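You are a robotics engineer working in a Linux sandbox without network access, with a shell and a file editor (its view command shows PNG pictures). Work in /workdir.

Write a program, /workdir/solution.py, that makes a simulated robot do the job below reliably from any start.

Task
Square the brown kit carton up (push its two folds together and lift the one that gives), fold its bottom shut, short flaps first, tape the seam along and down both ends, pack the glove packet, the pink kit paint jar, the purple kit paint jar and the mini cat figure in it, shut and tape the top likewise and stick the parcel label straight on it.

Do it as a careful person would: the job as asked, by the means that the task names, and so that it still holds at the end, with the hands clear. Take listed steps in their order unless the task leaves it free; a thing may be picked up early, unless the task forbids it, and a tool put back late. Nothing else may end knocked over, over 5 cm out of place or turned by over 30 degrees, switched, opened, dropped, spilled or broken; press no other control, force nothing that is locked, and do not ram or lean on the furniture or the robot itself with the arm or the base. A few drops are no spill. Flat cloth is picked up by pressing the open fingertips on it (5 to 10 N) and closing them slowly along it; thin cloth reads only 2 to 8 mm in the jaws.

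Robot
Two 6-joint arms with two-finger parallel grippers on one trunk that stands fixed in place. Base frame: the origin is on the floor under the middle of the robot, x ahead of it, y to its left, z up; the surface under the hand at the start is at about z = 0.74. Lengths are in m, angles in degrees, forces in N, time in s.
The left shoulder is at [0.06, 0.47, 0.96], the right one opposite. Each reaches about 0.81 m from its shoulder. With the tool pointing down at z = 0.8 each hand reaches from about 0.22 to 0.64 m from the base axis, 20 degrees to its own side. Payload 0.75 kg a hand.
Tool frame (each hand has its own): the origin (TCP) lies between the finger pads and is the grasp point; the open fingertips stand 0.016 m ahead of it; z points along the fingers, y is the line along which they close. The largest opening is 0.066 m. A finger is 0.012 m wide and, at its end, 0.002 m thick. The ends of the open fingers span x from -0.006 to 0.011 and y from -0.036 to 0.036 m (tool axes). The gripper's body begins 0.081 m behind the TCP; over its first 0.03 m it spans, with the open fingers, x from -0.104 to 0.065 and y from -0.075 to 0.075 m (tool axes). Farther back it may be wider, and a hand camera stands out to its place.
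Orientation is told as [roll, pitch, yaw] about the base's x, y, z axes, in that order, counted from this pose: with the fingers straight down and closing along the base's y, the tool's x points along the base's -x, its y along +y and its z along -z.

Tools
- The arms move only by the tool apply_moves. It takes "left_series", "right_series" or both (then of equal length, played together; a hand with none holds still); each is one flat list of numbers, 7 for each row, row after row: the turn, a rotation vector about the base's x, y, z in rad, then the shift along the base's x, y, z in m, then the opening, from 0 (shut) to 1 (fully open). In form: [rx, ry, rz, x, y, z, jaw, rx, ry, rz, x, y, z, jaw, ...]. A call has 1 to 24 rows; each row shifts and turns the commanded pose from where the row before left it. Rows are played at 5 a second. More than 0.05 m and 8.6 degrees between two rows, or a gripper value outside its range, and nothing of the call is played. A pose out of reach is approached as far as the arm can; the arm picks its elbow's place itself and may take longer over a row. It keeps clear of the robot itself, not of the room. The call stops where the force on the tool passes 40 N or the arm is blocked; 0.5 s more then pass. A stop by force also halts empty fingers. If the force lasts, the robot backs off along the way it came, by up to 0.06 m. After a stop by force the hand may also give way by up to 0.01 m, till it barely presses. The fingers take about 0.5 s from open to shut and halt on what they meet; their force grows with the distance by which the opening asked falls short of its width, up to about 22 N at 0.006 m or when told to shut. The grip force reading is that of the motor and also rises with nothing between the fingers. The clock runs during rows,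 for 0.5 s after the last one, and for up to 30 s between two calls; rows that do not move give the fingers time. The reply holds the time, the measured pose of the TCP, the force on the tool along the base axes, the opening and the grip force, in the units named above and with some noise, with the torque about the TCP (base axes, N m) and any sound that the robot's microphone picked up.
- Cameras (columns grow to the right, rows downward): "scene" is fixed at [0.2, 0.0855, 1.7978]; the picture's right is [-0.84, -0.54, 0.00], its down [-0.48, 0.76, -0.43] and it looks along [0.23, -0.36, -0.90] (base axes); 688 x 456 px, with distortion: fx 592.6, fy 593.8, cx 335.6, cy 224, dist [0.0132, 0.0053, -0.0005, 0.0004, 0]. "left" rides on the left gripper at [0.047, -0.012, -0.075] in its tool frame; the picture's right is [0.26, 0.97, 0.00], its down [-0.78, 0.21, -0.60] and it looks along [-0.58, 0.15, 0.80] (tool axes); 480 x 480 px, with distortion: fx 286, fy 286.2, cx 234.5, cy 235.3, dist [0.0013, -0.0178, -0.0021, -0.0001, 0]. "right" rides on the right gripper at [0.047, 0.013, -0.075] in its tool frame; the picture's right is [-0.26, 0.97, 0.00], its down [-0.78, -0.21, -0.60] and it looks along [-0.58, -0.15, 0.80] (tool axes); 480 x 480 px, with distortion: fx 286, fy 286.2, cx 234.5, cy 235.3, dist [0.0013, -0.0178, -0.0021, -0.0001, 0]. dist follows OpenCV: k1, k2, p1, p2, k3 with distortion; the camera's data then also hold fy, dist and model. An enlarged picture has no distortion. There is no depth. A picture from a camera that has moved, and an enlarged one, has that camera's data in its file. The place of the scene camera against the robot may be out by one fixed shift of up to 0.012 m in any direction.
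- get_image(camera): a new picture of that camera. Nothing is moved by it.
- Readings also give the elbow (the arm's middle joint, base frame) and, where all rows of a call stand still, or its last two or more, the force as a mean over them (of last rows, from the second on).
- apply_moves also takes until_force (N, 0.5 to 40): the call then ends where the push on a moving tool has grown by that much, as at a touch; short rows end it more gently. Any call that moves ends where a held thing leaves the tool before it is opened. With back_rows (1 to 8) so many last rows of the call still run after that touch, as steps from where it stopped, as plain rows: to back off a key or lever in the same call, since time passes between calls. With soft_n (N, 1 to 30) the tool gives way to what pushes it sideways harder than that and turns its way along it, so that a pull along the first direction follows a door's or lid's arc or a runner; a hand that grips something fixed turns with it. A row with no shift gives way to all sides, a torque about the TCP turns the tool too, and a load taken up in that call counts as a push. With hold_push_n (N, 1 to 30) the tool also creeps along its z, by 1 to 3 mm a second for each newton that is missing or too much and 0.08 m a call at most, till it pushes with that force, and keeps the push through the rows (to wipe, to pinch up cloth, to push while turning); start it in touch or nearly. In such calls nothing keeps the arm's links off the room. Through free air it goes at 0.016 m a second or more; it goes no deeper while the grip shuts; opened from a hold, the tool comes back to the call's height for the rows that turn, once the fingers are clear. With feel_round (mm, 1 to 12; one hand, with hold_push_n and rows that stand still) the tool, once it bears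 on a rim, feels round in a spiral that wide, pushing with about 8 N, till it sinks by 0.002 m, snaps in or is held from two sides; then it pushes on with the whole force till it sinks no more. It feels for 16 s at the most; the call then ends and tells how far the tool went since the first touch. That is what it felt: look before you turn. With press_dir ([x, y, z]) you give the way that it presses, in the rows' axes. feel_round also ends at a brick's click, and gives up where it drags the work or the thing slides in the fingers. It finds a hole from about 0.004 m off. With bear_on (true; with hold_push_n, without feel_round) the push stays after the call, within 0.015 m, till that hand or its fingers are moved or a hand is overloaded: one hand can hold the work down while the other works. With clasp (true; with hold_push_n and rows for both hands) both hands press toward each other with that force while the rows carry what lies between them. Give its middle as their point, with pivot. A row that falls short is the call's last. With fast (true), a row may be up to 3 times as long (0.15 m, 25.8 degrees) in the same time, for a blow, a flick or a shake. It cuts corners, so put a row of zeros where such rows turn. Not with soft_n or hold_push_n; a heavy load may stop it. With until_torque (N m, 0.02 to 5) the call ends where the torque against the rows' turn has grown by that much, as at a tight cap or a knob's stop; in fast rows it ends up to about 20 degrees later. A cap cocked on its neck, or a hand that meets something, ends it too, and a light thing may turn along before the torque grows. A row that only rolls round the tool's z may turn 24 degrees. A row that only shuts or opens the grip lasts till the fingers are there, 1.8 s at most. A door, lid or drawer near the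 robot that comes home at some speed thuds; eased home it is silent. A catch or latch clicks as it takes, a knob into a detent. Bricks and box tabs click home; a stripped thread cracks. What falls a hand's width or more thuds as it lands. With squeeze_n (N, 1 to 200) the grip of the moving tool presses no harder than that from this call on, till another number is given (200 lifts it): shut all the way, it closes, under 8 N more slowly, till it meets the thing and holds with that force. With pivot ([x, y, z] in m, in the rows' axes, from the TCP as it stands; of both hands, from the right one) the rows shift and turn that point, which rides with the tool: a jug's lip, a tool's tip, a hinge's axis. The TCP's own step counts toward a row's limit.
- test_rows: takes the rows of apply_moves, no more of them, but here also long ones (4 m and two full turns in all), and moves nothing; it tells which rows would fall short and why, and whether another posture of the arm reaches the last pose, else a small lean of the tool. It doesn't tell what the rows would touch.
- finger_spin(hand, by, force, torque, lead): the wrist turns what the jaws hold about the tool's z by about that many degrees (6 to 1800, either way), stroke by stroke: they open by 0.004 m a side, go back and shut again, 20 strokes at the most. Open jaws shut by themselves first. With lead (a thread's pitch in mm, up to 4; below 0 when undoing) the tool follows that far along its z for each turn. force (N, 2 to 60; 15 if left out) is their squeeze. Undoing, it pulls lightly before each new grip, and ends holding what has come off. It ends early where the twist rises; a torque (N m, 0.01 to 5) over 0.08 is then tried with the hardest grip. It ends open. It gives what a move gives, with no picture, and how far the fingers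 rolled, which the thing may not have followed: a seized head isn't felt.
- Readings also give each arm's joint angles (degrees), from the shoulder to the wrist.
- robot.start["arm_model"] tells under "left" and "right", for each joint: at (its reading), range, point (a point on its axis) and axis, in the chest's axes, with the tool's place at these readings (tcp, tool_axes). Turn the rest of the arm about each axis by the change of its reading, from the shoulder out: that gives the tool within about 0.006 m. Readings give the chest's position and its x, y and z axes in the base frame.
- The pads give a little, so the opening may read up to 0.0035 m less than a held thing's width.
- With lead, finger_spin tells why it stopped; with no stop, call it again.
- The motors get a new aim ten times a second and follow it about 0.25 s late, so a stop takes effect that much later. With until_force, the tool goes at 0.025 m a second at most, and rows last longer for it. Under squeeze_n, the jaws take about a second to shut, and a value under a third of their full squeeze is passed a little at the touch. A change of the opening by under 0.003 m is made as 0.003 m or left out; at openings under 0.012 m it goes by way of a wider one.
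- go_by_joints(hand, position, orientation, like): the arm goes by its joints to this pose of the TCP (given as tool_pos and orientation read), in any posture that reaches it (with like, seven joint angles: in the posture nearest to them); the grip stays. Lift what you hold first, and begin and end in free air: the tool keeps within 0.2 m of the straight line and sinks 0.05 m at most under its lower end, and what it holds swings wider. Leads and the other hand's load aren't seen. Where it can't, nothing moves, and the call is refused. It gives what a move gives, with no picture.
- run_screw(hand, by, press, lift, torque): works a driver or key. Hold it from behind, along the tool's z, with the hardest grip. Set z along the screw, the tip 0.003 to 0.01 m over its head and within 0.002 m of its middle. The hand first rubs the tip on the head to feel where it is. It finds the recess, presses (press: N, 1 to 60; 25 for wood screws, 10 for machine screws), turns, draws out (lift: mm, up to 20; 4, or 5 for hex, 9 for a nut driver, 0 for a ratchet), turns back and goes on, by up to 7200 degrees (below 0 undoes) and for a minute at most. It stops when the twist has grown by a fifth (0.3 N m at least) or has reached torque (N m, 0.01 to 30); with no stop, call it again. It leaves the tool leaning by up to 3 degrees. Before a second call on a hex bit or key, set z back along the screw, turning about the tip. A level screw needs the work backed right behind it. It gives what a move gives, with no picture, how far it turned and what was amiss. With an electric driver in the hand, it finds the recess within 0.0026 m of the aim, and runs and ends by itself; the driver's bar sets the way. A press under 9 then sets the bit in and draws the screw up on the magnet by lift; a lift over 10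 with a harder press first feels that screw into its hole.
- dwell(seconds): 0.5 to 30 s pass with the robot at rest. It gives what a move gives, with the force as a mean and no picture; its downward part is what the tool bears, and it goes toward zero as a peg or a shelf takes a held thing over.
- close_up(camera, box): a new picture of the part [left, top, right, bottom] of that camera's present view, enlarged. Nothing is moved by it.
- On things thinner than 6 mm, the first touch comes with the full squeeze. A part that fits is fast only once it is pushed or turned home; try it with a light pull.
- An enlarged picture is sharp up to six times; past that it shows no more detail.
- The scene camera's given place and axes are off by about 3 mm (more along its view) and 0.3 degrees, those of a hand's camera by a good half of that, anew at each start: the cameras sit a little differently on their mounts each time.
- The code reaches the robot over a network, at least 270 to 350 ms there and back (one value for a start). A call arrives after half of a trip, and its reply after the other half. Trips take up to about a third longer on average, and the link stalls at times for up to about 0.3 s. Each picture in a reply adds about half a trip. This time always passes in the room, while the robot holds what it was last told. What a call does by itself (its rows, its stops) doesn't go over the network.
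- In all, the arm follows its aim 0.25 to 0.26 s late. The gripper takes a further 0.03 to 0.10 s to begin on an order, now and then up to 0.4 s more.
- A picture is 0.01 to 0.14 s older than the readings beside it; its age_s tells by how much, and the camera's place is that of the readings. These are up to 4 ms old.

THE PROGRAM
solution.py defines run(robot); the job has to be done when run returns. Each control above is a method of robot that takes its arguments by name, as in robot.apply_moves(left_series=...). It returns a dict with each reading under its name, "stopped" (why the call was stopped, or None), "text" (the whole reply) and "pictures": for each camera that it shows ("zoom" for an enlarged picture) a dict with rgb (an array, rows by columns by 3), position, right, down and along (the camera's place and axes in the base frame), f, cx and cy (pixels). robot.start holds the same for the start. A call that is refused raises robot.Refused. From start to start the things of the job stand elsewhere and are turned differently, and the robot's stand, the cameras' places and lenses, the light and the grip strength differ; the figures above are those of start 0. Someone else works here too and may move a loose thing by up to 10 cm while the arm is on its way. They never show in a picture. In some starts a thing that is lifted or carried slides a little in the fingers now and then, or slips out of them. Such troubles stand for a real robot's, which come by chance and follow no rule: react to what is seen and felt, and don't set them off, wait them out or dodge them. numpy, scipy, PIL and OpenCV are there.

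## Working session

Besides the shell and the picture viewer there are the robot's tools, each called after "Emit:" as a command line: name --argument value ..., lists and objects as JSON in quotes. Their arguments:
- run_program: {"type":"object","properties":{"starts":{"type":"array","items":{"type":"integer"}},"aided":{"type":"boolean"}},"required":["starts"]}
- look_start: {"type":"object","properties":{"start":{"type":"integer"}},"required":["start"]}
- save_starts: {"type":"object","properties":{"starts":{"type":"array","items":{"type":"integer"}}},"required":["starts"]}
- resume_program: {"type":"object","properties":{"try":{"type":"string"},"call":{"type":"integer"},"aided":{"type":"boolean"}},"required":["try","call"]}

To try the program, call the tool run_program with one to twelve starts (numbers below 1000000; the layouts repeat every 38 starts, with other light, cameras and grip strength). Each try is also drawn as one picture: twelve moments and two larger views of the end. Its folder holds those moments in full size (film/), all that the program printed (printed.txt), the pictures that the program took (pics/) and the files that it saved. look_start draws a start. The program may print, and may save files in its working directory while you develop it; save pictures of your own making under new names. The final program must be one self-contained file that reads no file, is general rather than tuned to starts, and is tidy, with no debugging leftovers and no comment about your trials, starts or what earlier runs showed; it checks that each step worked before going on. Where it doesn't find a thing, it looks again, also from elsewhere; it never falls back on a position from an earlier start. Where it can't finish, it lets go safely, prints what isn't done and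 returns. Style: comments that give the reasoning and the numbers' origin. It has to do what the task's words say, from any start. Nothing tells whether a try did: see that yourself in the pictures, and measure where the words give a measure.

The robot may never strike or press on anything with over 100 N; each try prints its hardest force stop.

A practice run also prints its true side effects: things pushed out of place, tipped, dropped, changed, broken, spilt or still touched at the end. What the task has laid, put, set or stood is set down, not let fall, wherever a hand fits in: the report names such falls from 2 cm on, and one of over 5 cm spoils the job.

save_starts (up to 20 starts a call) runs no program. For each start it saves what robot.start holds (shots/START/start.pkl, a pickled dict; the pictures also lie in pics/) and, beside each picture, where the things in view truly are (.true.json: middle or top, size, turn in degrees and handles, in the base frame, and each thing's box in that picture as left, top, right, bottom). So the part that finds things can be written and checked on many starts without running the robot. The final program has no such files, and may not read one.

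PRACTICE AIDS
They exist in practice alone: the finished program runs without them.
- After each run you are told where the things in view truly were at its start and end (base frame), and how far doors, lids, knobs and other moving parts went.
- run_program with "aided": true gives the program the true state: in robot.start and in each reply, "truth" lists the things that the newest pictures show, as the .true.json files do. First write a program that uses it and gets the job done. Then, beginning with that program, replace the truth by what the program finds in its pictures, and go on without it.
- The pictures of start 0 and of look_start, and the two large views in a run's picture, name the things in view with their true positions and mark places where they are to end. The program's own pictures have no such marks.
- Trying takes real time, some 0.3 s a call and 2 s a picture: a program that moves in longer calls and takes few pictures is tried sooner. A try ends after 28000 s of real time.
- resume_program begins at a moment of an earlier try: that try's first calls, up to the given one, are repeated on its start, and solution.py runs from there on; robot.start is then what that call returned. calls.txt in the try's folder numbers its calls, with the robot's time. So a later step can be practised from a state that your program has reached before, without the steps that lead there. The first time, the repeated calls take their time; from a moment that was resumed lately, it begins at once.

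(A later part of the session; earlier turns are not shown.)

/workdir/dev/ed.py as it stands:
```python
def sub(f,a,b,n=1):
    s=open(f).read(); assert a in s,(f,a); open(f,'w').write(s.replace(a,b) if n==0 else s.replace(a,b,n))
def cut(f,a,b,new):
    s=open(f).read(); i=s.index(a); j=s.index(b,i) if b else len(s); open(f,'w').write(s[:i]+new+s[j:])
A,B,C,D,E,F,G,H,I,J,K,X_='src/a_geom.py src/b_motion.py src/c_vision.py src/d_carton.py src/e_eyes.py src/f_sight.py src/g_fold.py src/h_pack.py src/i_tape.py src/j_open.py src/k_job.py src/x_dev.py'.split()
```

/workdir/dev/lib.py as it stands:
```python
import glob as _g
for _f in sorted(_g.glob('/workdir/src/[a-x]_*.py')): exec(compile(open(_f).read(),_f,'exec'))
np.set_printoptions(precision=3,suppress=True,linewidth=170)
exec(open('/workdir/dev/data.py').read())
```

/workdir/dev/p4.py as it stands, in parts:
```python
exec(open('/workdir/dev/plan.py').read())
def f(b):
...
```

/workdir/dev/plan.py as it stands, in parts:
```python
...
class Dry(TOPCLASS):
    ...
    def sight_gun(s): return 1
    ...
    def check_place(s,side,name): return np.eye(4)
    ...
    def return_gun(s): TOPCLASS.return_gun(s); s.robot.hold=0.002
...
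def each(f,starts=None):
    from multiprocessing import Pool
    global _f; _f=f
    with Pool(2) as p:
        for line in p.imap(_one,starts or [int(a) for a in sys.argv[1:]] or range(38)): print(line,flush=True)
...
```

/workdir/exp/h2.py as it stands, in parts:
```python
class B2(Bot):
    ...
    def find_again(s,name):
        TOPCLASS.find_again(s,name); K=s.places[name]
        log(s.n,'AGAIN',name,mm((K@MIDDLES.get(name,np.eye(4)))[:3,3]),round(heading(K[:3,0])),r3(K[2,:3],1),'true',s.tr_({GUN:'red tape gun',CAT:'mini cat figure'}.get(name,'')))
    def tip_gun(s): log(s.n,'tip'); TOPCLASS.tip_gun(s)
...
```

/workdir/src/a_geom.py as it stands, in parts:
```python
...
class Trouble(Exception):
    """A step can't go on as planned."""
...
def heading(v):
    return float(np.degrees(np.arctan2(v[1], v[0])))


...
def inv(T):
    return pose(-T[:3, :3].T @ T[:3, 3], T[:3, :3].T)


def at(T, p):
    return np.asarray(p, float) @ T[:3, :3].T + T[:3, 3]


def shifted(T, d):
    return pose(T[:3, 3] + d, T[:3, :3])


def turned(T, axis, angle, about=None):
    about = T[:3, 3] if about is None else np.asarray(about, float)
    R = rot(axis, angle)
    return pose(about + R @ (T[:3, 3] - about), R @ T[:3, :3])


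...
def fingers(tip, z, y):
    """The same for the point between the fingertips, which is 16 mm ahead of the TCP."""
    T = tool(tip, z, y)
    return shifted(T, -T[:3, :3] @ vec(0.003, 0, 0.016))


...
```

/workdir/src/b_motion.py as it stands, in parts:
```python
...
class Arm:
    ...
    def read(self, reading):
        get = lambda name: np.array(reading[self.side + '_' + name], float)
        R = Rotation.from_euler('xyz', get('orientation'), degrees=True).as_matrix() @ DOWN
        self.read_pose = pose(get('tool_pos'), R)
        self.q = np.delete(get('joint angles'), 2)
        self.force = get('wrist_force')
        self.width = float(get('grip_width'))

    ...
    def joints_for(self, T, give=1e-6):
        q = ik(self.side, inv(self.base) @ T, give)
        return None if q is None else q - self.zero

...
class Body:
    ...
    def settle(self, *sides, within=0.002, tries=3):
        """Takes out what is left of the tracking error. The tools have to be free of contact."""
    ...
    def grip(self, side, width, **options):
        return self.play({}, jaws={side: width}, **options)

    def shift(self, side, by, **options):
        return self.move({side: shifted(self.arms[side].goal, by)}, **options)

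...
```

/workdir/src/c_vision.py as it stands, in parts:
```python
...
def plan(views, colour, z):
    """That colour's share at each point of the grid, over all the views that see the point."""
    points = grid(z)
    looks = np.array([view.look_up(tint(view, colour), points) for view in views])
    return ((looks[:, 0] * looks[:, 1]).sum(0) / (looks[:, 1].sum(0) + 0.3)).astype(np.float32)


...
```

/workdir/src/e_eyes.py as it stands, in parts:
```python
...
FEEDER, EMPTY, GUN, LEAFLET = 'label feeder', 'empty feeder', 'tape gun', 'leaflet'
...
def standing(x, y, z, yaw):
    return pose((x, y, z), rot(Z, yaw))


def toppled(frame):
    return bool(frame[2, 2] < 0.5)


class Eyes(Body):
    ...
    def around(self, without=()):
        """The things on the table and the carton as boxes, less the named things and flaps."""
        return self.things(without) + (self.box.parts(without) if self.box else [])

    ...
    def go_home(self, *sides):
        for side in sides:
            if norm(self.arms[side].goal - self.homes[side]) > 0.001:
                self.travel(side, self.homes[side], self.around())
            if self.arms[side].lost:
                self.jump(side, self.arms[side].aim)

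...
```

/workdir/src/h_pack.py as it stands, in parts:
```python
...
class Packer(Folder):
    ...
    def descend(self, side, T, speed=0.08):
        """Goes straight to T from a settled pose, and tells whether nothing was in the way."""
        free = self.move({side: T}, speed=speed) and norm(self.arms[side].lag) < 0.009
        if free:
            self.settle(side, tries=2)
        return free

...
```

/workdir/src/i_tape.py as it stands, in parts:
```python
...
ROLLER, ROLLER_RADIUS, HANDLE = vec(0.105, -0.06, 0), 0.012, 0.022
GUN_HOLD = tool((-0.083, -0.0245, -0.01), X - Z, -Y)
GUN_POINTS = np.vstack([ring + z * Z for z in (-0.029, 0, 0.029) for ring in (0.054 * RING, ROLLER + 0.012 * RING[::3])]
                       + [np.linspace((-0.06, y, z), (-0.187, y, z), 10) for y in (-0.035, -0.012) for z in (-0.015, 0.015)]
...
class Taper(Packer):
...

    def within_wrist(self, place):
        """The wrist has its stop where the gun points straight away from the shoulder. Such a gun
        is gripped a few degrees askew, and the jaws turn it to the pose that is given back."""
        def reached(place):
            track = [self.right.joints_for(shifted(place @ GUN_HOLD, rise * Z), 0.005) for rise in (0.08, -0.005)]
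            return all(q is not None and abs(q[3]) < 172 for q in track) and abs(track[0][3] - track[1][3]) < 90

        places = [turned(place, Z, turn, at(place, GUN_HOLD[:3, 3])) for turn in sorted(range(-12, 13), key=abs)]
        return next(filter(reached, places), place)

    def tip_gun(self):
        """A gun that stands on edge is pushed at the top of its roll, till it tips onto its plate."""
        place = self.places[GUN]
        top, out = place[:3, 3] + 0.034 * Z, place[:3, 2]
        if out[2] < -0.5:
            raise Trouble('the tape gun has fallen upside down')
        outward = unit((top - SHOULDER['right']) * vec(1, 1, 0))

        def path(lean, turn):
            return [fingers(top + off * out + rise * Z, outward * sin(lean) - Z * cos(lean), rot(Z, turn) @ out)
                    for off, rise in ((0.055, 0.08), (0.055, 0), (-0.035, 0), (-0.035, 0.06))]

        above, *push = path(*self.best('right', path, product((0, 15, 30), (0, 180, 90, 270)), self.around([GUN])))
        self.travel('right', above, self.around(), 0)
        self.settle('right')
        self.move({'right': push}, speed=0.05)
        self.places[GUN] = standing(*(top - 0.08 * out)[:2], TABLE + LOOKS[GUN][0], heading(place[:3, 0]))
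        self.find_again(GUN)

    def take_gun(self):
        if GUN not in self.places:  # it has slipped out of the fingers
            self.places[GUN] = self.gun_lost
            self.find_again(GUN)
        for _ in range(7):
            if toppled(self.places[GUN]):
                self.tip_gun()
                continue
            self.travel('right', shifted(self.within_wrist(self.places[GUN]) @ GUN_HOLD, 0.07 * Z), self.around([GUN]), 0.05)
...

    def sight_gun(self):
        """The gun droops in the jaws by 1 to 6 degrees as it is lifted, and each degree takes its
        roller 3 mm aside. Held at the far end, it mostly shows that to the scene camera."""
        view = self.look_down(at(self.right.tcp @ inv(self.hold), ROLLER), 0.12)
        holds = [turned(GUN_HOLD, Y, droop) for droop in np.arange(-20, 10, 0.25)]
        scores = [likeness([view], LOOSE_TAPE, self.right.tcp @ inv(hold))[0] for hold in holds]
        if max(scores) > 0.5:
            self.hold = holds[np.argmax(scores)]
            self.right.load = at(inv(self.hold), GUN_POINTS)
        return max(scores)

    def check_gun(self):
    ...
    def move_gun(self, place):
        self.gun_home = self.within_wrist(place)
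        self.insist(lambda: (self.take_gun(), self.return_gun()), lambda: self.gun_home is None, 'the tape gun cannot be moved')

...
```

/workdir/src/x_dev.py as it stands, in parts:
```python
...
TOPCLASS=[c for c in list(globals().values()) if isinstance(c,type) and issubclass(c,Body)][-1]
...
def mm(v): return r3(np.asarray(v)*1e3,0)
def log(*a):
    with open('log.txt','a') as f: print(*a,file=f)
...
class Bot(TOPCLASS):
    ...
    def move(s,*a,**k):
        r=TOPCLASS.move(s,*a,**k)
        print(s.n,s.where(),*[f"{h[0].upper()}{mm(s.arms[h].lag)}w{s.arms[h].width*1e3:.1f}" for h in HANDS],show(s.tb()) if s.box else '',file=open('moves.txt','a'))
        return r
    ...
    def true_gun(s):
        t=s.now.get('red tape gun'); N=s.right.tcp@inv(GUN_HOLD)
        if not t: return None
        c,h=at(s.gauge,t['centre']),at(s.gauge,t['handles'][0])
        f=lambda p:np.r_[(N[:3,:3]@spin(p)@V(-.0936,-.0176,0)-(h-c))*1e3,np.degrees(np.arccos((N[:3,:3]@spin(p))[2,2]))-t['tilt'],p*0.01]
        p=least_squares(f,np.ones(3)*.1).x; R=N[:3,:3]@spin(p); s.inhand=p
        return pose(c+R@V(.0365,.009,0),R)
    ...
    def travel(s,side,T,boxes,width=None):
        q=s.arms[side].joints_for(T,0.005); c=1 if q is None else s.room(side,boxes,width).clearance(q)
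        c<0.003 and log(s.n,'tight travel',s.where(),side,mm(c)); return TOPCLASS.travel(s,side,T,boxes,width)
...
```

```bash
cd /workdir; python3 - <<'E'
exec(open('dev/ed.py').read())
sub(I,"""GUN_POINTS = np.vstack""","""GUN_HOLDS = [GUN_HOLD] + [turned(GUN_HOLD, Y, steeper) for steeper in (25, 45, 60)]
GUN_POINTS = np.vstack""")
cut(I,"    def within_wrist(self, place):","    def tip_gun(self):",'''    def gun_grip(self, place, holds=GUN_HOLDS):
        """The gun's pose once it is gripped there, and the first of these holds that is reached.
        The wrist has its stop where the gun points straight away from the shoulder. Such a gun is
        gripped a few degrees askew, and the jaws turn it."""
        def reached(grip):
            track = [self.right.joints_for(shifted(grip[0] @ grip[1], rise * Z), 0.005) for rise in (0.08, -0.005)]
            return all(q is not None and abs(q[3]) < 172 for q in track) and abs(track[0][3] - track[1][3]) < 90

        places = [turned(place, Z, turn, at(place, GUN_HOLD[:3, 3])) for turn in sorted(range(-12, 13), key=abs)]
        return next(filter(reached, ((place, hold) for hold in holds for place in places)), (place, holds[0]))

''')
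cut(I,"    def take_gun(self):","    def sight_gun(self):",'''    def lift_gun(self):
        """Tries to take the gun where it is seen to lie. Gives its pose and the hold if that worked."""
        self.travel('right', shifted(np.matmul(*self.gun_grip(self.places[GUN])), 0.07 * Z), self.around([GUN]), 0.05)
        self.settle('right')
        if self.check_place('right', GUN) is None:
            return None
        place, hold = self.gun_grip(self.places[GUN])
        T = place @ hold
        q = self.right.joints_for(T, 0.005)
        if q is None or abs(q[3] - self.right.aim[3]) > 90:  # the wrist has to go round the other way
            return None
        self.move({'right': shifted(T, 0.05 * Z)})
        self.settle('right')
        if self.descend('right', T):
            self.grip('right', 0.028, rest=1)
            self.grip('right', 0, rest=3, squeeze_n=200)
            if self.shift('right', 0.08 * Z) and abs(self.right.width - HANDLE) < 0.004:
                del self.places[GUN]
                self.hold, self.right.load = turned(hold, Y, -3), at(inv(hold), GUN_POINTS)
                return place, hold
            if self.right.width > 0.015:
                self.move({'right': T}, speed=0.05)
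        self.grip('right', 0.05, rest=2)
        self.move({'right': shifted(T, 0.08 * Z)})
        return None

    def take_gun(self):
        """A gun that has come to lie with its handle far out is only reached with steeper fingers.
        It is then put back in its place first, and taken from there."""
        home = self.places[GUN] if self.gun_home is None else self.gun_home
        if GUN not in self.places:  # it has slipped out of the fingers
            self.places[GUN] = self.gun_lost
            self.find_again(GUN)
        for _ in range(8):
            if toppled(self.places[GUN]):
                self.tip_gun()
                continue
            place, hold = self.lift_gun() or (None, None)
            if hold is GUN_HOLD:
                self.gun_home = place if self.gun_home is None else self.gun_home
                return
            if hold is not None:
                self.gun_home = self.gun_grip(home, [hold])[0]
                self.return_gun()
        raise Trouble('the tape gun cannot be picked up')

''')
sub(I,"self.gun_home = self.within_wrist(place)","self.gun_home = self.gun_grip(place, [GUN_HOLD])[0]")
sub(I,"""            self.right.load = at(inv(self.hold), GUN_POINTS)
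        return max(scores)
""","""            self.right.load = at(inv(self.hold), GUN_POINTS)
""")
E
grep -n "within_wrist\|sight_gun" src/*.py dev/*.py exp/*.py | cut -c1-250; sed -n '/^def turned/,/^$/p' src/a_geom.py; cat dev/plan.py | cut -c1-220; cat exp/h2.py | cut -c1-200
```

```text
src/i_tape.py:102:    def sight_gun(self):
src/i_tape.py:230:        self.sight_gun()
src/x_dev.py:146:    def sight_gun(s):
src/x_dev.py:147:        r=TOPCLASS.sight_gun(s); G=s.true_gun(); log(s.n,f'sight {r:.2f} droop {-np.degrees(turn_between(GUN_HOLD,s.hold))[1]:.1f}','' if G is None else f'true {s.inhand[1]:.1f}'); return r
dev/plan.py:38:    def sight_gun(s): return 1
def turned(T, axis, angle, about=None):
    about = T[:3, 3] if about is None else np.asarray(about, float)
    R = rot(axis, angle)
    return pose(about + R @ (T[:3, 3] - about), R @ T[:3, :3])

"""kinematic stand-in: Dry(start) has the true layout and perfect arms"""
exec(open('/workdir/dev/lib.py').read())
import sys,traceback,copy
DB=pickle.load(open('/workdir/dev/db.pkl','rb')); FRICTION[:]=0; SAG[:]=0
class Fake:
    class Refused(Exception): pass
    def __init__(s,start):
        s.start=pickle.load(open(f'/workdir/shots/{start}/start.pkl','rb')); s.rd=dict(s.start); s.n=s.rows=0; s.cmd={}; s.hold=0.002
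        for h in HANDS: s.put(h,HOME[h]); s.start.update({k:v for k,v in s.rd.items() if k!='pictures'})
    def put(s,h,T):
        q=ik(h,T); s.cmd[h]=T
        if q is not None: s.rd[h+'_joint angles']=list(np.insert(q,2,0))
        s.rd[h+'_tool_pos']=list(T[:3,3]); s.rd[h+'_orientation']=Rotation.from_matrix(T[:3,:3]@DOWN.T).as_euler('xyz',degrees=True)
    def reply(s): s.n+=1; return dict(s.rd,text='',stopped=None,pictures={})
    def apply_moves(s,left_series=None,right_series=None,**k):
        s.rows+=len(left_series or right_series)//7
        for h,r in (('left',left_series),('right',right_series)):
            if r:
                T=s.cmd[h]
                for row in np.reshape(r,(-1,7)): T=pose(T[:3,3]+row[3:6],Rotation.from_rotvec(row[:3]).as_matrix()@T[:3,:3])
                s.put(h,T); s.rd[h+'_grip_width']=max(row[6]*0.066,s.hold if 'squeeze_n' in k or s.rd[h+'_grip_width']==s.hold else 0)
        return s.reply()
    def __getattr__(s,n): return lambda **k:s.reply()
class Dry(TOPCLASS):
    def __init__(s,start):
        F=Fake(start); st=pickle.load(open(f'/workdir/shots/{start}/start.pkl','rb')); R=copy.copy(F.start)
        s.mk=None; F.start=st; TOPCLASS.__init__(s,F)
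        for h in HANDS: s.arms[h].read(F.rd); s.arms[h].restart()
        d=DB[start]; s.places=dict(d['places']); s.box=Tube(d['flat']); s.front,s.left_edge=d['edges'] or (0.25,0.42)
        s.places.setdefault(LEAFLET,standing(0.68,-0.25,TABLE,0)); s.places.setdefault(GUN,standing(0.52,-0.64,0.769,5)); s.notes=[]; s.start=start
    def ck(s,n): pass
    def lower(s,sides,*a,**k): return s.arms[list(sides)[0]].tcp[2,3]-0.006
    def pin_ledge(s,w,h): K=s.box.frame; TOPCLASS.pin_ledge(s,w,h); s.box.frame=K; return 0
    def roll(s,face,along,slope,off):
        TOPCLASS.roll(s,face,along,slope,off); return ['rip'] if off<0 else []
    def check_label(s): pass
    def aim_label(s): s.notes.append(f'L:{s.label_hold}')
    def sight_gun(s): return 1
    def match(s,*a,**k): return 0,None
    def look_down(s,*a): pass
    def seam_taped(s): return True
    def feel_table(s,*a): TOPCLASS.feel_table(s,*a); return 0
    def check_place(s,side,name): return np.eye(4)
    def report(s,t): raise
    def unbend(s,st,fl,*a):
        TOPCLASS.unbend(s,st,fl,*a)
    def check_pinch(s,side): pass
    def find_box(s,*a,**k): s.go_home(*HANDS); return True
    def find_again(s,name): raise Trouble('find again '+name)
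    def rate(s,*a,**k): s.found=TOPCLASS.rate(s,*a,**k); return s.found
    def best(s,side,make,*a,**k):
        o=TOPCLASS.best(s,side,make,*a,**k); s.rate(side,[make(*o)],*a[1:4]); s.notes.append(f"{sys._getframe(1).f_code.co_name[:6]}.{side[0]}{s.found[0]*1e3:.0f}"); s.way=o; return o
    def pick(s,side,name,T):
        s.robot.hold=SIZES[name][1]; s.notes.append(f"{side[0]}:{name[:3]}{np.degrees(np.arccos(min(1,-T[2,2]))):.0f}"); return TOPCLASS.pick(s,side,name,T)
    def take_gun(s): s.robot.hold=0.022; TOPCLASS.take_gun(s)
    def return_gun(s): TOPCLASS.return_gun(s); s.robot.hold=0.002
    def release(s,*a): s.robot.hold=0.002; return TOPCLASS.release(s,*a)
def each(f,starts=None):
    from multiprocessing import Pool
    global _f; _f=f
    with Pool(2) as p:
        for line in p.imap(_one,starts or [int(a) for a in sys.argv[1:]] or range(38)): print(line,flush=True)
def _one(start):
    b=Dry(start); t0=time.time()
    try: r=_f(b) or ''
    except Trouble as e: r=f'TROUBLE {e} in '+'>'.join(f.name for f in traceback.extract_tb(e.__traceback__)[2:])
    return f"{start} {' '.join(b.notes)} {r} [{b.robot.n} calls {b.robot.rows} rows {time.time()-t0:.0f}s]"
def why(b,side,path,boxes,width=0.0):
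    arm=b.arms[side]; out=[]
    for T in path:
        q=arm.joints_for(T)
        if q is None: out.append('ik'); continue
        R=b.room(side,[],width); pts=at(T,R.points); g=[gap(pts,[x]) for x in boxes]; k=int(np.argmin(g))
        w=R.points[np.argmin([gap(p[None],[boxes[k]]) for p in pts])]
        out.append(f"s{slack(side,q)*1e3:.0f} a{R.clearance(q)*1e3:.0f} g{g[k]*1e3:.0f}#{k-len(boxes)}{mm(w)} q{r3(q,0)}")
    return '\n   '.join(out)
def from_ck(run,name):
    b=Dry(int(run.split('start')[1])%38); st=thaw(pickle.load(open(f'/workdir/runs/{run}/ck_{name}.pkl','rb')))
    for k in ('box','places','front','left_edge','homes'): setattr(b,k,st[k])
    for h in HANDS:
        a=b.arms[h]; s=st['arms'][h]; a.zero,a.base=s.zero,s.base; b.robot.put(h,fk(h,s.aim)); b.robot.rd[h+'_grip_width']=s.width; a.read(b.robot.rd); a.restart(); a.jaw=s.jaw
    return b
class B2(Bot):
    def tr_(s,key):
        t=s.now.get(key); return t and (mm(at(s.gauge,V(*t['centre']))),t['yaw'],t['tilt'])
    def find_again(s,name):
        TOPCLASS.find_again(s,name); K=s.places[name]
        log(s.n,'AGAIN',name,mm((K@MIDDLES.get(name,np.eye(4)))[:3,3]),round(heading(K[:3,0])),r3(K[2,:3],1),'true',s.tr_({GUN:'red tape gun',CAT:'mini cat figure'}.get(name,'')))
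    def tip_gun(s): log(s.n,'tip'); TOPCLASS.tip_gun(s)
def run(robot):
    b=B2(robot,STATES); b.steps('survey'); rng=np.random.default_rng(int(abs(robot.start['left_tool_pos'][0])*1e5))
    try:
        b.clear_table([])
        for k in range(2):
            spots=[pose((rng.uniform(0.3,0.55),rng.uniform(-0.05,0.3),TABLE+0.0385)) for _ in range(60)]
            spots=[K for K in spots if gap(K[:3,3][None],b.things([CAT]))>0.09][:3]
            plan=b.plan_carry('left',CAT,spots,False)
            if not plan or not b.pick('left',CAT,plan[0]): break
            b.travel('left',shifted(plan[1],0.09*Z),b.around()); b.grip('left',0.05,rest=2); b.left.load=np.zeros((0,3)); b.places[CAT]=plan[2]; b.shift('left',0.03*Z); b.find_again(CAT)
            for n in range(5):
                if not toppled(b.places[CAT]): break
                h,pl=next(((h,pl) for h in HANDS for pl in [b.plan_parking(h,CAT)] if pl),(None,None))
                if not pl: log('no plan'); break
                r=b.carry(h,CAT,pl); b.go_home(h); log(b.n,'cat',h,'lying' if toppled(pl[2]) else 'up',r,b.tr_('mini cat figure'))
            if toppled(b.places[CAT]): break
    except Trouble as e: log('trouble',e); b.left.load=np.zeros((0,3)); b.places.setdefault(CAT,pose((0.4,0.5,0.76)))
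    flat=b.box; box=Box(standing(0.36,-0.115,UPRIGHT,125)); box.flaps.update(dict.fromkeys(SIDES,90))
    try:
        for k in range(3):
            b.take_gun(); b.box=box; q0=b.right.joints_for(shifted(b.gun_on(SEAM,0.1,UPRIGHT_GUN),0.045*Z)); b.box=flat
            q1=b.right.joints_for(shifted(b.gun_home@b.hold,0.07*Z),0.005); sh=rng.uniform(0.4,0.75); q=q0+(q1-q0)*sh
            for up in (0,0.03,0.06,0.09):
                T=shifted(b.right.true_pose(q),up*Z); qq=b.right.joints_for(T)
                if qq is not None and b.room('right',b.around()).clearance(qq)>0.015: break
            b.travel('right',T,b.around()); b.grip('right',0.05,rest=3); b.shift('right',0.04*Z); b.grip('right',0,rest=3); log(b.n,'DROP',round(sh,2),mm(T[:3,3]))
            with suppress(Trouble): b.check_gun()
            b.withdraw(); b.move_gun(b.gun_home); log(b.n,'BACK')
    except Trouble as e: log('trouble',e)
```

```bash
cd /workdir; python3 - <<'E'
exec(open('dev/ed.py').read())
sub(X_,"r=TOPCLASS.sight_gun(s); G=s.true_gun(); log(s.n,f'sight {r:.2f} droop","TOPCLASS.sight_gun(s); G=s.true_gun(); log(s.n,f'sight droop")
sub(X_,"{s.inhand[1]:.1f}'); return r","{s.inhand[1]:.1f}')")
E
cat > /tmp/g1.py <<'E'
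exec(open('/workdir/dev/plan.py').read())
def f(b):
    rng=np.random.default_rng(b.start); home=b.places[GUN]; out=[]
    b.places={k:v for k,v in b.places.items() if k in (GUN,LEAFLET,FEEDER)}
    for k in range(6):
        K=standing(home[0,3]+rng.uniform(-0.12,0.05),home[1,3]+rng.uniform(-0.08,0.15),home[2,3],rng.uniform(-180,180))
        b.places[GUN]=K; i=[h is b.gun_grip(K)[1] for h in GUN_HOLDS].index(True)
        try: b.take_gun=lambda: (setattr(b.robot,'hold',0.022),TOPCLASS.take_gun(b)); b.return_gun=lambda: TOPCLASS.return_gun(b); b.gun_home=home; b.take_gun(); b.return_gun(); r='ok'
        except Trouble as e: r=f'{e} {mm(K[:3,3])} {heading(K[:3,0]):.0f}'; b.right.load=np.zeros((0,3))
        out.append(f'{i}{r}'); b.go_home('right')
    return out
each(f,range(0,38,2))
E
OMP_NUM_THREADS=1 python3 /tmp/g1.py
```

```text
0  ['0ok', '0ok', '0ok', '1ok', '0ok', '0ok'] [87 calls 541 rows 1s]
2  ['0ok', '0ok', '0ok', '0ok', '0ok', '0ok'] [77 calls 583 rows 2s]
4  ['2ok', '0ok', '2ok', '0ok', '1ok', '1ok'] [118 calls 787 rows 3s]
6  ['0ok', '0ok', '0ok', '0ok', '0ok', '0ok'] [76 calls 553 rows 2s]
8  ['0ok', '0ok', '0ok', '0ok', '1ok', '0ok'] [87 calls 640 rows 2s]
10  ['0the right hand cannot reach [ 0.71 -0.69  0.83] [654, -631, 769] 118', '0ok', '0ok', '0ok', '2the tape gun cannot be picked up [589, -506, 769] 118', '0the right hand cannot reach [ 0.67 -0.73  0.83] [650, -646, 769] 88'] [129 calls 542 rows 2s]
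12  ['0ok', '0ok', '3ok', '0ok', '0ok', '2ok'] [98 calls 671 rows 2s]
14  ['0ok', '0ok', '0ok', '1ok', '0ok', '0ok'] [83 calls 568 rows 2s]
16  ['0ok', '0ok', '1ok', '0ok', '0ok', '0ok'] [81 calls 539 rows 1s]
18  ['0ok', '0ok', '0ok', '0ok', '2ok', '0ok'] [88 calls 634 rows 2s]
20  ['0the right hand cannot reach [ 0.43 -0.52  0.77] [444, -482, 769] -136', '1ok', '0the right hand cannot reach [ 0.43 -0.52  0.77] [413, -362, 769] 70', '0the right hand cannot reach [ 0.43 -0.52  0.77] [473, -441, 769] -83', '0the right hand cannot reach [ 0.43 -0.52  0.77] [448, -572, 769] -161', '2ok'] [83 calls 580 rows 2s]
22  ['0ok', '1ok', '1ok', '0ok', '0ok', '0ok'] [98 calls 619 rows 2s]
24  ['0ok', '0ok', '0the right hand cannot reach [ 0.63 -0.84  0.83] [610, -757, 769] 87', '0ok', '0the right hand cannot reach [ 0.67 -0.84  0.83] [622, -770, 769] 109', '0ok'] [47 calls 383 rows 1s]
26  ['0ok', '0ok', '0ok', '0ok', '0ok', '0ok'] [77 calls 556 rows 2s]
28  ['0ok', '0ok', '0ok', '0ok', '1ok', '0ok'] [88 calls 636 rows 2s]
30  ['0ok', '1ok', '0ok', '0ok', '0ok', '0ok'] [80 calls 501 rows 1s]
32  ['0ok', '1ok', '2ok', '0ok', '0ok', '0ok'] [94 calls 680 rows 2s]
34  ['0ok', '1the tape gun cannot be picked up [576, -518, 769] 104', '0ok', '0ok', '3ok', '3the right hand finds no free way [635, -420, 769] -138'] [160 calls 698 rows 7s]
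36  ['1ok', '0ok', '0ok', '0ok', '1ok', '0ok'] [93 calls 650 rows 2s]
```

```bash
cd /workdir; cat src/a_geom.py src/d_carton.py src/f_sight.py
```

```text
import re
from contextlib import suppress
from copy import copy
from itertools import product

import cv2
import numpy as np
from scipy import ndimage
from scipy.optimize import least_squares
from scipy.spatial import cKDTree
from scipy.spatial.transform import Rotation

# ---------------------------------------------------------------- geometry
# Poses are 4 x 4 matrices in the base frame; lengths are in m and angles in degrees.

X, Y, Z = np.eye(3)
TABLE = 0.74
HANDS, OTHER = ('left', 'right'), {'left': 'right', 'right': 'left'}
DOWN = np.diag([-1.0, 1.0, -1.0])  # the tool's axes at orientation [0, 0, 0]


class Trouble(Exception):
    """A step can't go on as planned."""


def vec(*a):
    return np.array(a, float)


def norm(v):
    return float(np.linalg.norm(v))


def unit(v):
    return np.asarray(v, float) / norm(v)


def cos(a):
    return np.cos(np.radians(a))


def sin(a):
    return np.sin(np.radians(a))


def tan(a):
    return np.tan(np.radians(a))


def wrap(a, period=360):
    return (a + period / 2) % period - period / 2


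def heading(v):
    return float(np.degrees(np.arctan2(v[1], v[0])))


def rot(axis, angle):
    x, y, z = unit(axis)
    k = np.array([[0, -z, y], [z, 0, -x], [-y, x, 0]])
    return np.eye(3) + sin(angle) * k + (1 - cos(angle)) * k @ k


def spin(v):
    """The rotation of a rotation vector given in degrees."""
    return rot(v, norm(v)) if norm(v) > 1e-12 else np.eye(3)


def pose(p=(0, 0, 0), R=np.eye(3)):
    T = np.eye(4)
    T[:3, :3], T[:3, 3] = R, p
    return T


def inv(T):
    return pose(-T[:3, :3].T @ T[:3, 3], T[:3, :3].T)


def at(T, p):
    return np.asarray(p, float) @ T[:3, :3].T + T[:3, 3]


def shifted(T, d):
    return pose(T[:3, 3] + d, T[:3, :3])


def turned(T, axis, angle, about=None):
    about = T[:3, 3] if about is None else np.asarray(about, float)
    R = rot(axis, angle)
    return pose(about + R @ (T[:3, 3] - about), R @ T[:3, :3])


def tool(p, z, y):
    """The tool at p with its fingers along z, closing as nearly along y as that allows."""
    z = unit(z)
    y = unit(y - z * (z @ y))
    return pose(p, np.column_stack([np.cross(y, z), y, z]))


def fingers(tip, z, y):
    """The same for the point between the fingertips, which is 16 mm ahead of the TCP."""
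    T = tool(tip, z, y)
    return shifted(T, -T[:3, :3] @ vec(0.003, 0, 0.016))


def turn_between(A, B):
    """The rotation vector, in rad about the base's axes, that takes pose A to pose B."""
    return Rotation.from_matrix(B[:3, :3] @ A[:3, :3].T).as_rotvec()


def between(A, B, share):
    R = spin(share * np.degrees(turn_between(A, B))) @ A[:3, :3]
    return pose(A[:3, 3] + share * (B[:3, 3] - A[:3, 3]), R)


# ---------------------------------------------------------------- the arms
# Link lengths and joint ranges are those of robot.start["arm_model"]. Its third joint is
# fixed, which leaves six; the left arm is the mirror image of the right one.

SHOULDER = {'left': vec(0.06, 0.47, 0.96), 'right': vec(0.06, -0.47, 0.96)}
MIRROR = {'left': vec(-1, 1, 1, -1, 1, -1), 'right': np.ones(6)}
UPPER_ARM, FOREARM, HAND = np.hypot(0.3, 0.06), 0.3, 0.2
CRANK = np.degrees(np.arctan2(0.06, 0.3))
LOWEST = vec(-175, -104, 2, -175, -105, -175)
HIGHEST = vec(175, 70, 178, 175, 126, 175)


def links(side, q):
    """The tool's pose, the elbow, the wrist and the six joint axes at the joint angles q."""
    q = q * MIRROR[side]
    waist = rot(Z, q[0])
    elbow = SHOULDER[side] + waist @ rot(Y, q[1] + CRANK)[:, 2] * UPPER_ARM
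    fore = waist @ rot(Y, q[1] + q[2])
    wrist = elbow + fore[:, 2] * FOREARM
    rolled = fore @ rot(Z, q[3])
    R = rolled @ rot(Y, q[4]) @ rot(Z, q[5])
    axes = np.array([Z, waist[:, 1], waist[:, 1], fore[:, 2], rolled[:, 1], R[:, 2]])
    return pose(wrist + R[:, 2] * HAND, R), elbow, wrist, axes * MIRROR[side][:, None]


def fk(side, q):
    return links(side, q)[0]


def ik(side, T, give=1e-6):
    """The joint angles for the tool pose T, or None if the arm would miss it by more than give.
    The wrist is always bent the same way, since rows can't take it through its straight pose."""
    w = T[:3, 3] - HAND * T[:3, 2] - SHOULDER[side]
    out = np.hypot(w[0], w[1])
    c = np.clip((w @ w - UPPER_ARM ** 2 - FOREARM ** 2) / (2 * UPPER_ARM * FOREARM), -1, 0.97)
    lean = heading([w[2], out]) - heading([UPPER_ARM + FOREARM * c, FOREARM * np.sqrt(1 - c * c)])
    lean = min(lean, HIGHEST[1] + CRANK - 1e-6)
    fore = vec(w[2] - UPPER_ARM * cos(lean), out - UPPER_ARM * sin(lean))
    pitch = heading(fore) % 360
    M = (rot(Z, heading(w)) @ rot(Y, pitch)).T @ T[:3, :3]
    wrist = heading(M[:, 2]), np.degrees(np.arccos(np.clip(M[2, 2], -1, 1))), heading([-M[2, 0], M[2, 1]])
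    q = vec(heading(w), lean - CRANK, pitch - lean + CRANK, *wrist) * MIRROR[side]
    return q if abs(norm(fore) - FOREARM) < give and (q >= LOWEST).all() and (q <= HIGHEST).all() else None


# ---------------------------------------------------------------- room to move
# The hand is taken as points on a few solids, measured in the scene camera's pictures and
# checked against the gripper's given size. Everything else is taken as boxes.


def solid(near, far, step=0.009):
    """Points on the skin between two rectangles (z, x from, x to, y from, y to) across the tool."""
    points = []
    count = int(abs(near[0] - far[0]) / step) + 2
    for k, (z, x0, x1, y0, y1) in enumerate(np.linspace(near, far, count)):
        xs, ys = (np.linspace(a, b, int(abs(b - a) / step) + 2) for a, b in ((x0, x1), (y0, y1)))
        points += [(x, y, z) for x in xs for y in ys if k in (0, count - 1) or x in (x0, x1) or y in (y0, y1)]
    return np.array(points)


FINGER = np.vstack([solid((0.016, -0.0015, 0.008, 0, 0.002), (-0.04, -0.023, 0.022, 0, 0.022)),
                    solid((-0.048, -0.023, 0.022, 0, 0.023), (-0.081, -0.022, 0.014, 0, 0.028), 0.014)])
PALM = np.vstack([solid((-0.081, -0.028, 0.01, -0.075, 0.075), (-0.106, -0.028, 0.01, -0.075, 0.075), 0.012),
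                  solid((-0.083, -0.035, 0.02, -0.03, 0.03), (-0.2, -0.025, 0.025, -0.03, 0.03), 0.018),
                  solid((-0.097, -0.104, -0.075, -0.022, 0.022), (-0.135, -0.095, -0.03, -0.022, 0.022), 0.014)])
LENS = solid((-0.072, 0.043, 0.06, 0.005, 0.024), (-0.092, 0.04, 0.065, 0.005, 0.024), 0.01)
LINK_RADIUS = 0.045


def hand_points(side, width):
    """The gripper in the tool's frame, with the fingers that far apart."""
    finger = FINGER + Y * width / 2
    return np.vstack([finger, finger * vec(1, -1, 1), PALM, LENS * vec(1, 1 if side == 'right' else -1, 1)])


def link_points(side, q):
    """Points along the middle of the upper arm and the forearm."""
    _, elbow, wrist, _ = links(side, q)
    return np.vstack([np.linspace(SHOULDER[side], elbow, 7), np.linspace(elbow, wrist, 10)])


def gap(points, boxes):
    """The least distance from the points to boxes given as (pose, size); below 0 inside one."""
    least = 0.1
    middle = points.mean(0)
    spread = np.sqrt(((points - middle) ** 2).sum(1).max())
    for T, size in boxes:
        half = np.asarray(size) / 2
        if (np.abs((middle - T[:3, 3]) @ T[:3, :3]) - half).max() - spread < least:
            d = np.abs((points - T[:3, 3]) @ T[:3, :3]) - half
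            d = d[d.max(1) < max(least, 0)]
            if len(d):
                least = min(least, (np.linalg.norm(np.maximum(d, 0), axis=1) + np.minimum(d.max(1), 0)).min())
    return least


def slack(side, q):
    """How far an arm is from stretching, from its joints' ends and from a straight wrist, where
    it would have to whirl. One degree counts as 2 mm."""
    stretch = norm(links(side, q)[2] - SHOULDER[side])
    return min(0.595 - stretch, 0.002 * min(np.minimum(q - LOWEST, HIGHEST - q).min(), q[4] - 8))


# The table, at its largest, and the arms' platform.
FURNITURE = [(pose((0.65, 0, TABLE - 0.1)), (1.0, 3.0, 0.2)), (pose((-0.04, 0, 0.635)), (0.446, 1.3, 0.4))]


class Room:
    """What one arm has to keep clear of: the furniture, some boxes and the other arm."""

    def __init__(self, arm, other, boxes, width, beside=None):
        self.arm, self.boxes = arm, FURNITURE + list(boxes)
        self.points = np.vstack([hand_points(arm.side, width), arm.load])
        track = [other.aim] if beside is None else [other.joints_for(T) for T in beside]
        points = np.vstack([hand_points(other.side, other.width), other.load])
        self.hand = cKDTree(np.vstack([at(other.true_pose(q), points) for q in track]))
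        self.limb = cKDTree(np.vstack([link_points(other.side, q + other.zero) for q in track]))

    def clearance(self, q):
        points = at(self.arm.true_pose(q), self.points)
        limb = link_points(self.arm.side, q + self.arm.zero)
        near = lambda tree, some: tree.query(some, distance_upper_bound=0.15)[0].min()
        # Both arms may be out of place, so they keep 8 mm more from each other than from things.
        arms = min(near(self.hand, points[::4]), near(self.limb, limb) - 2 * LINK_RADIUS,
                   min(near(self.limb, points[::4]), near(self.hand, limb)) - LINK_RADIUS) - 0.008
        return min(arms, gap(points, self.boxes), gap(limb[4:], self.boxes) - LINK_RADIUS)

    def route(self, start, goal):
        """Joint angles to pass on the way, found by growing a random tree from either end."""
        ends = [(q, self.clearance(q)) for q in (start, goal)]

        def free(a, b):
            count = int(np.abs(b - a).max() / 2.5) + 2
            for k in sorted(range(1, count + 1), key=lambda k: -(k & -k)):
                q = a + (b - a) * k / count
                # 25 mm in the open, less where the way begins or ends close to something.
                need = min([0.025] + [had - 0.003 + 0.001 * np.abs(q - end).max() for end, had in ends])
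                if self.clearance(q) < need:
                    return False
            return True

        if free(start, goal):
            return [goal]
        random = np.random.default_rng(0)
        trees = [[start]], [[goal]]
        for n in range(400):
            scatter = min(6 + n / 4, 35)
            via = start + (goal - start) * random.uniform(-0.1, 1.1)
            via = via + scatter * (random.normal(size=6) * vec(0.6, 0.6, 0.6, 1, 1, 1) - vec(0, 0.6, 0, 0, 0, 0))
            via = np.clip(via, np.maximum(LOWEST, vec(-175, -80, 20, -175, 12, -175)), HIGHEST - 5)
            if self.clearance(via) < 0.025:
                continue
            joined = []
            for tree in trees:
                nearest = sorted(tree[1:], key=lambda way: np.abs(way[-1] - via).sum())[:2]
                joined.append(next((way for way in tree[:1] + nearest if free(way[-1], via)), None))
            if all(way is not None for way in joined):
                return joined[0][1:] + [via] + joined[1][::-1]
            for tree, way in zip(trees, joined):
                if way is not None:
                    tree.append(way + [via])
        raise Trouble(f'the {self.arm.side} hand finds no free way')


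# ---------------------------------------------------------------- the carton
# Sizes between the creases, which lie on the inner faces of the board.

LENGTH, WIDTH, HEIGHT, FLAP, BOARD = 0.22, 0.15, 0.102, 0.076, 0.0035
SIDES = {'near': (X, LENGTH, WIDTH), 'far': (-X, LENGTH, WIDTH), 'left': (-Y, WIDTH, LENGTH), 'right': (Y, WIDTH, LENGTH)}

# The rim's height when the carton stands on its unfolded top flaps, and on its shut bottom.
UPSIDE_DOWN, UPRIGHT = TABLE + 0.177, TABLE + HEIGHT + BOARD

# The flat carton's frame lies on the table in the middle of the fold that gives way last, with x
# toward the other fold and y toward the top flaps. Its outline was fitted to close-ups.
FLAT_LENGTH, FLAT_HALF, FLAT_TOP = LENGTH + WIDTH, 0.1265, 0.0122
FLAT = [('brown', 0.5, rectangle(0.02, FLAT_LENGTH - 0.02, -0.105, 0.105, 0.01, 0.02)),
        ('brown', 0.5, border(0.002, FLAT_LENGTH - 0.002, -0.125, 0.125, 0.01, -0.012, 0.006)),
        ('brown', -0.6, border(0.002, FLAT_LENGTH - 0.002, -0.125, 0.125, 0.01, 0.012, 0.006))]


def flat_edges():
    """The edges of the four uppermost flaps; those on the short wall slope up to the slot."""
    edges = []
    for sign in (-1, 1):
        for x0, x1, half, z0, z1 in ((0.0033, WIDTH - 0.0033, 0.123, 0.007, FLAT_TOP),
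                                     (WIDTH + 0.0033, FLAT_LENGTH - 0.0033, FLAT_HALF, FLAT_TOP, FLAT_TOP)):
            corners = [vec(x, sign * y, z) for x, y, z in ((x1, 0.057, z1), (x1, half, z1), (x0, half, z0), (x0, 0.057, z0))]
            corners = corners[::sign]
            edges += zip(corners, corners[1:])
    return edge_points(edges)


class Tube:
    """The carton as it lies in the flat one's frame, with its short walls raised by an angle."""

    names = 'under', 'upper', 'lifted', 'following'

    def __init__(self, frame, angle=2.0):
        self.frame, self.angle = frame, angle

    def on_wall(self, angle, radius, along):
        """A point on the outside of the short wall that is lifted."""
        return at(self.frame, vec(LENGTH, along, BOARD) + rot(Y, -angle) @ vec(radius, 0, -BOARD))

    def as_box(self):
        """The same carton with its bottom flaps, which point toward -y, taken as the upper ones."""
        middle = vec(LENGTH / 2, FLAP - FLAT_HALF, BOARD) + rot(Y, -self.angle)[:, 0] * WIDTH / 2
        return Box(self.frame @ pose(middle, np.column_stack([-X, -Z, -Y])), 90 - self.angle)

    def parts(self, without=()):
        """The walls, each with its flaps, as boxes."""
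        raised, foot = rot(Y, -self.angle), BOARD * Z
        walls = ((foot, np.eye(3), LENGTH, -1), (foot + WIDTH * raised[:, 0], np.eye(3), LENGTH, 1),
                 (foot + LENGTH * X, raised, WIDTH, -1), (foot, raised, WIDTH, 1))
        return [(self.frame @ pose(start + R @ vec(span / 2, 0, out * BOARD / 2), R), (span, 2 * FLAT_HALF, BOARD))
                for name, (start, R, span, out) in zip(self.names, walls) if name not in without]


class Box:
    """The carton as it stands. Its frame lies in the middle between the creases of the long
    upper flaps; x runs along the seam, from the far end to the near one, and z is up."""

    def __init__(self, frame, skew=0.0):
        self.frame, self.skew = frame, skew  # skew: by how much the short walls are turned off square
        self.flaps = dict.fromkeys(SIDES, 0.0)  # 0 is upright, 90 is shut

    def hinge(self, name, angle):
        """A flap's frame: x along its crease, y out of its outer face, z to its free edge."""
        out, span, _ = SIDES[name]
        slanted = rot(Z, -self.skew) @ out
        # The short flaps are creased one board lower, so that the long ones lie on them.
        middle, out = (out * span / 2 - Z * BOARD, slanted) if span == LENGTH else (slanted * span / 2, out)
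        along = np.cross(out, Z)
        return self.frame @ pose(middle, rot(along, angle) @ np.column_stack([along, out, Z]))

    def on_flap(self, name, angle, radius, along=0.0, off=0.0):
        return at(self.hinge(name, angle), (along, BOARD + off, radius))

    def parts(self, without=()):
        """The walls and flaps as boxes, for the check of room."""
        boxes = []
        for name, (_, _, breadth) in SIDES.items():
            crease = self.hinge(name, 0)
            height = (crease[2, 3] if self.frame[2, 2] > 0.9 else UPSIDE_DOWN) - TABLE
            boxes.append((crease @ pose((0, BOARD / 2, -height / 2)), (breadth, BOARD, height)))
            if name not in without:
                middle = pose((0, BOARD / 2, FLAP / 2))
                boxes.append((self.hinge(name, self.flaps[name]) @ middle, (breadth - 2 * BOARD, BOARD, FLAP)))
        return boxes


# ---------------------------------------------------------------- seeing the carton
# The carton's model is fitted to the scene camera's picture: coarsely by the brown area that
# it covers, and finely by the steps in colour along those of its edges that are in sight.

CORNERS = np.array(list(product((-0.5, 0.5), repeat=3)))
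# Points along the twelve edges of a box, in shares of its size.
RIMS = np.array([[np.roll((share, *ends), axis) for share in np.linspace(-0.5, 0.5, 13)]
                 for axis in range(3) for ends in product((-0.5, 0.5), repeat=2)])


def varied(box, p):
    """The carton slid by p[:3], and with p[3:] added to its angles."""
    if isinstance(box, Tube):  # the upper wall, which shows best, stays where it is
        angle = float(np.clip(box.angle + p[3], 2, 135))
        return Tube(slid(box.frame, p) @ pose(X * WIDTH * (cos(box.angle) - cos(angle))), angle)
    other = Box(slid(box.frame, p), box.skew + p[3])
    for name, more in zip(SIDES, p[4:]):
        # An upright short flap may be seen edge on, and must not be fitted to other edges.
        limits = (-90, 90) if name in LONG else (-12, 12) if abs(box.flaps[name]) < 15 else (-90, 110)
        other.flaps[name] = float(np.clip(box.flaps[name] + more, *limits))
    return other


class Sight:
    """A picture made ready for that. plain marks where nothing but the carton can be brown."""

    def __init__(self, view, plain):
        self.view = view
        brown = tint(view, 'brown')
        # Glare on the tape, the print and what is packed leave holes in the brown; deep shade tells nothing.
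        whole = ndimage.binary_fill_holes(ndimage.binary_closing(brown * plain > 0.4, iterations=4))
        cover = (brown - 0.5) * view.free
        cover *= np.where(cover > 0, 0.25 + 0.75 * plain, (1 - 0.8 * whole) * np.clip((view.light + 1.4) / 0.7, 0, 1))
        self.cover = cv2.resize(cover, None, fx=0.25, fy=0.25, interpolation=cv2.INTER_AREA)
        self.whole = self.cover[self.cover > 0.2].sum() + 100
        slopes = np.gradient(cv2.GaussianBlur(view.colours * vec(1, 1.5, 1.5), (0, 0), 0.7), axis=(0, 1))
        step = np.square(slopes).sum((0, -1)) * np.exp(np.minimum(view.light, 0))  # the dark is grainier
        self.steps = np.float32((step / (step + 0.04 ** 2) - 0.25) * cv2.erode(view.free, np.ones((7, 7))))

    def area(self, box):
        mask = np.zeros(self.cover.shape, np.uint8)
        floor = [(box.frame @ pose(-HEIGHT * Z), (LENGTH, WIDTH, 0))] if abs(box.frame[2, 3] - UPRIGHT) < 0.02 else []
        for T, size in box.parts() + floor:
            hull = cv2.convexHull(np.round(4 * self.view.pixels(at(T, CORNERS * size)) - 6).astype(np.int32))
            cv2.fillConvexPoly(mask, hull, 1, shift=4)
        return (self.cover * mask).sum() / self.whole

    def lines(self, parts):
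        """The pieces of the boards' edges that no board hides, as pairs of pixels."""
        points = np.vstack([at(T, RIMS[np.repeat(size, 4) > 0.01] * size) for T, size in parts])
        seen = np.ones(points.shape[:2], bool)
        for T, size in parts:
            start, way = (points - T[:3, 3]) @ T[:3, :3], (self.view.T[:3, 3] - points) @ T[:3, :3] + 1e-9
            half = (np.asarray(size) / 2 - 0.0003) * np.sign(way)
            seen &= np.maximum(((-half - start) / way).max(-1), 0) > ((half - start) / way).min(-1)
        change = np.diff(np.pad(seen, ((0, 0), (1, 1))).astype(int))
        pixels = self.view.pixels(points)
        return np.stack([pixels[change[:, :-1] > 0], pixels[change[:, 1:] < 0]], 1)

    def edges(self, parts):
        # The lines are drawn, so that edges that fall together count only once.
        mask = cv2.polylines(np.zeros(self.steps.shape, np.uint8), list(np.round(16 * self.lines(parts)).astype(np.int32)), False, 255, 2, cv2.LINE_AA, 4)
        return cv2.multiply(self.steps, mask, dtype=cv2.CV_32F).sum() / 255 / self.view.scale / 3

    def score(self, box):
        return 2 * self.area(box) + self.edges(box.parts())

    def believes(self, box):
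        """On a pale table true fits show 0.6 for the edges, or 0.9 with open flaps; false ones 0.3 less."""
        plain = isinstance(box, Tube) or min(box.flaps[name] for name in LONG) > 75
        return self.area(box) > 0.2 and self.edges(box.parts()) > (0.38 if plain else 0.62)

    def fit(self, guesses, swings):
        """The best carton near any of these guesses; swings gives the angles to try for some flaps.
        A short flap that is folded hardly shows against the inside, and is left as it is."""
        free = [1] * 4 + [name in swings or abs(angle) < 15 or name in LONG and angle < 85 for name, angle in getattr(guesses[0], 'flaps', {}).items()]
        steps, spread = vec(0.003, 0.003, 1.5, 2, 4, 4, 4, 4)[:len(free)][np.flatnonzero(free)], np.eye(len(free))[np.flatnonzero(free)]
        best = lambda boxes: max(boxes, key=self.score)
        slide = lambda box, p: varied(box, np.r_[p, np.zeros(len(free) - 3)])
        guesses = guesses + [slide(box, climb(lambda p: self.area(slide(box, p)), (0.024, 0.024, 8), 4)) for box in guesses]
        guesses = [best(slide(box, (x, y, 0)) for x, y in product(np.arange(-0.018, 0.019, 0.006), repeat=2)) for box in guesses]
        box = best([slide(box, climb(lambda p: self.score(slide(box, p)), (0.004, 0.004, 3), 2)) for box in guesses])
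        for scale in (1, 0.4):
            if isinstance(box, Tube):
                box = best(varied(box, (0, 0, 0, more)) for more in range(-30, 31, 2))
            elif max(box.flaps[name] for name in LONG) < 30:  # a short flap that was missed still stands
                for name in SHORT.values():
                    missed = varied(box, [0] * 4 + [(other == name) * -box.flaps[name] for other in SIDES])
                    box = missed if self.score(missed) > self.score(box) + 0.15 else box
            for name, angles in swings.items():
                box = best(varied(box, [0] * 4 + [(other == name) * (angle - box.flaps[name]) for other in SIDES]) for angle in angles)
            box = varied(box, climb(lambda p: self.score(varied(box, p @ spread)), steps * scale, 3) @ spread)
        return box


class Watcher(Eyes):
    def sight(self, view):
        plain = copy(view)
        x, y, _ = view.on_level(np.dstack(np.meshgrid(*map(np.arange, view.free.shape[::-1]))), TABLE).transpose(2, 0, 1)
        plain.free = np.float32((x > self.front + 0.008) & (y < self.left_edge))
        for T, size in self.things():
            plain.hide(at(T, CORNERS * size), 3)
        return Sight(view, plain.free)

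    def find_box(self, **swings):
        """Finds the carton near its supposed place; it looks wider if that fails, and again if it
        has moved far. swings gives the angles at which the flaps that were just folded may stand."""
        self.go_home(*HANDS)
        wider, tube = 0, isinstance(self.box, Tube)
        for _ in range(5):
            middle = at(self.box.frame, (0.15, 0, 0.03) if tube else 0 * X)
            view = self.look_down(middle, (0.27 if tube else 0.22) + 0.1 * wider)
            sight, guesses = self.sight(view), [self.box]
            if tube:
                yaws = heading(self.box.frame[:3, 0]) + np.arange(-75, 76, 5)
                flat = search([view], FLAT, TABLE, yaws, np.linalg.norm(grid(TABLE) - self.box.frame[:3, 3], axis=-1) < 0.35)
                guesses = [Tube(self.box.frame, angle) for angle in (88, 45, 2)] + [Tube(flat)]
            if wider:
                guesses += [varied(guesses[0], (0, 0, turn, 0, 0, 0, 0, 0)) for turn in (-50, -25, 25, 50)]
            box = sight.fit(guesses, swings)
            if not sight.believes(box):
                wider += 1
                continue
            old, self.box, self.overview = self.box, box, view
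            if not wider and norm((box.frame - old.frame)[:3, 3]) < 0.06:
                return
            wider = 0
        raise Trouble('the carton is not to be seen as it should stand')
```

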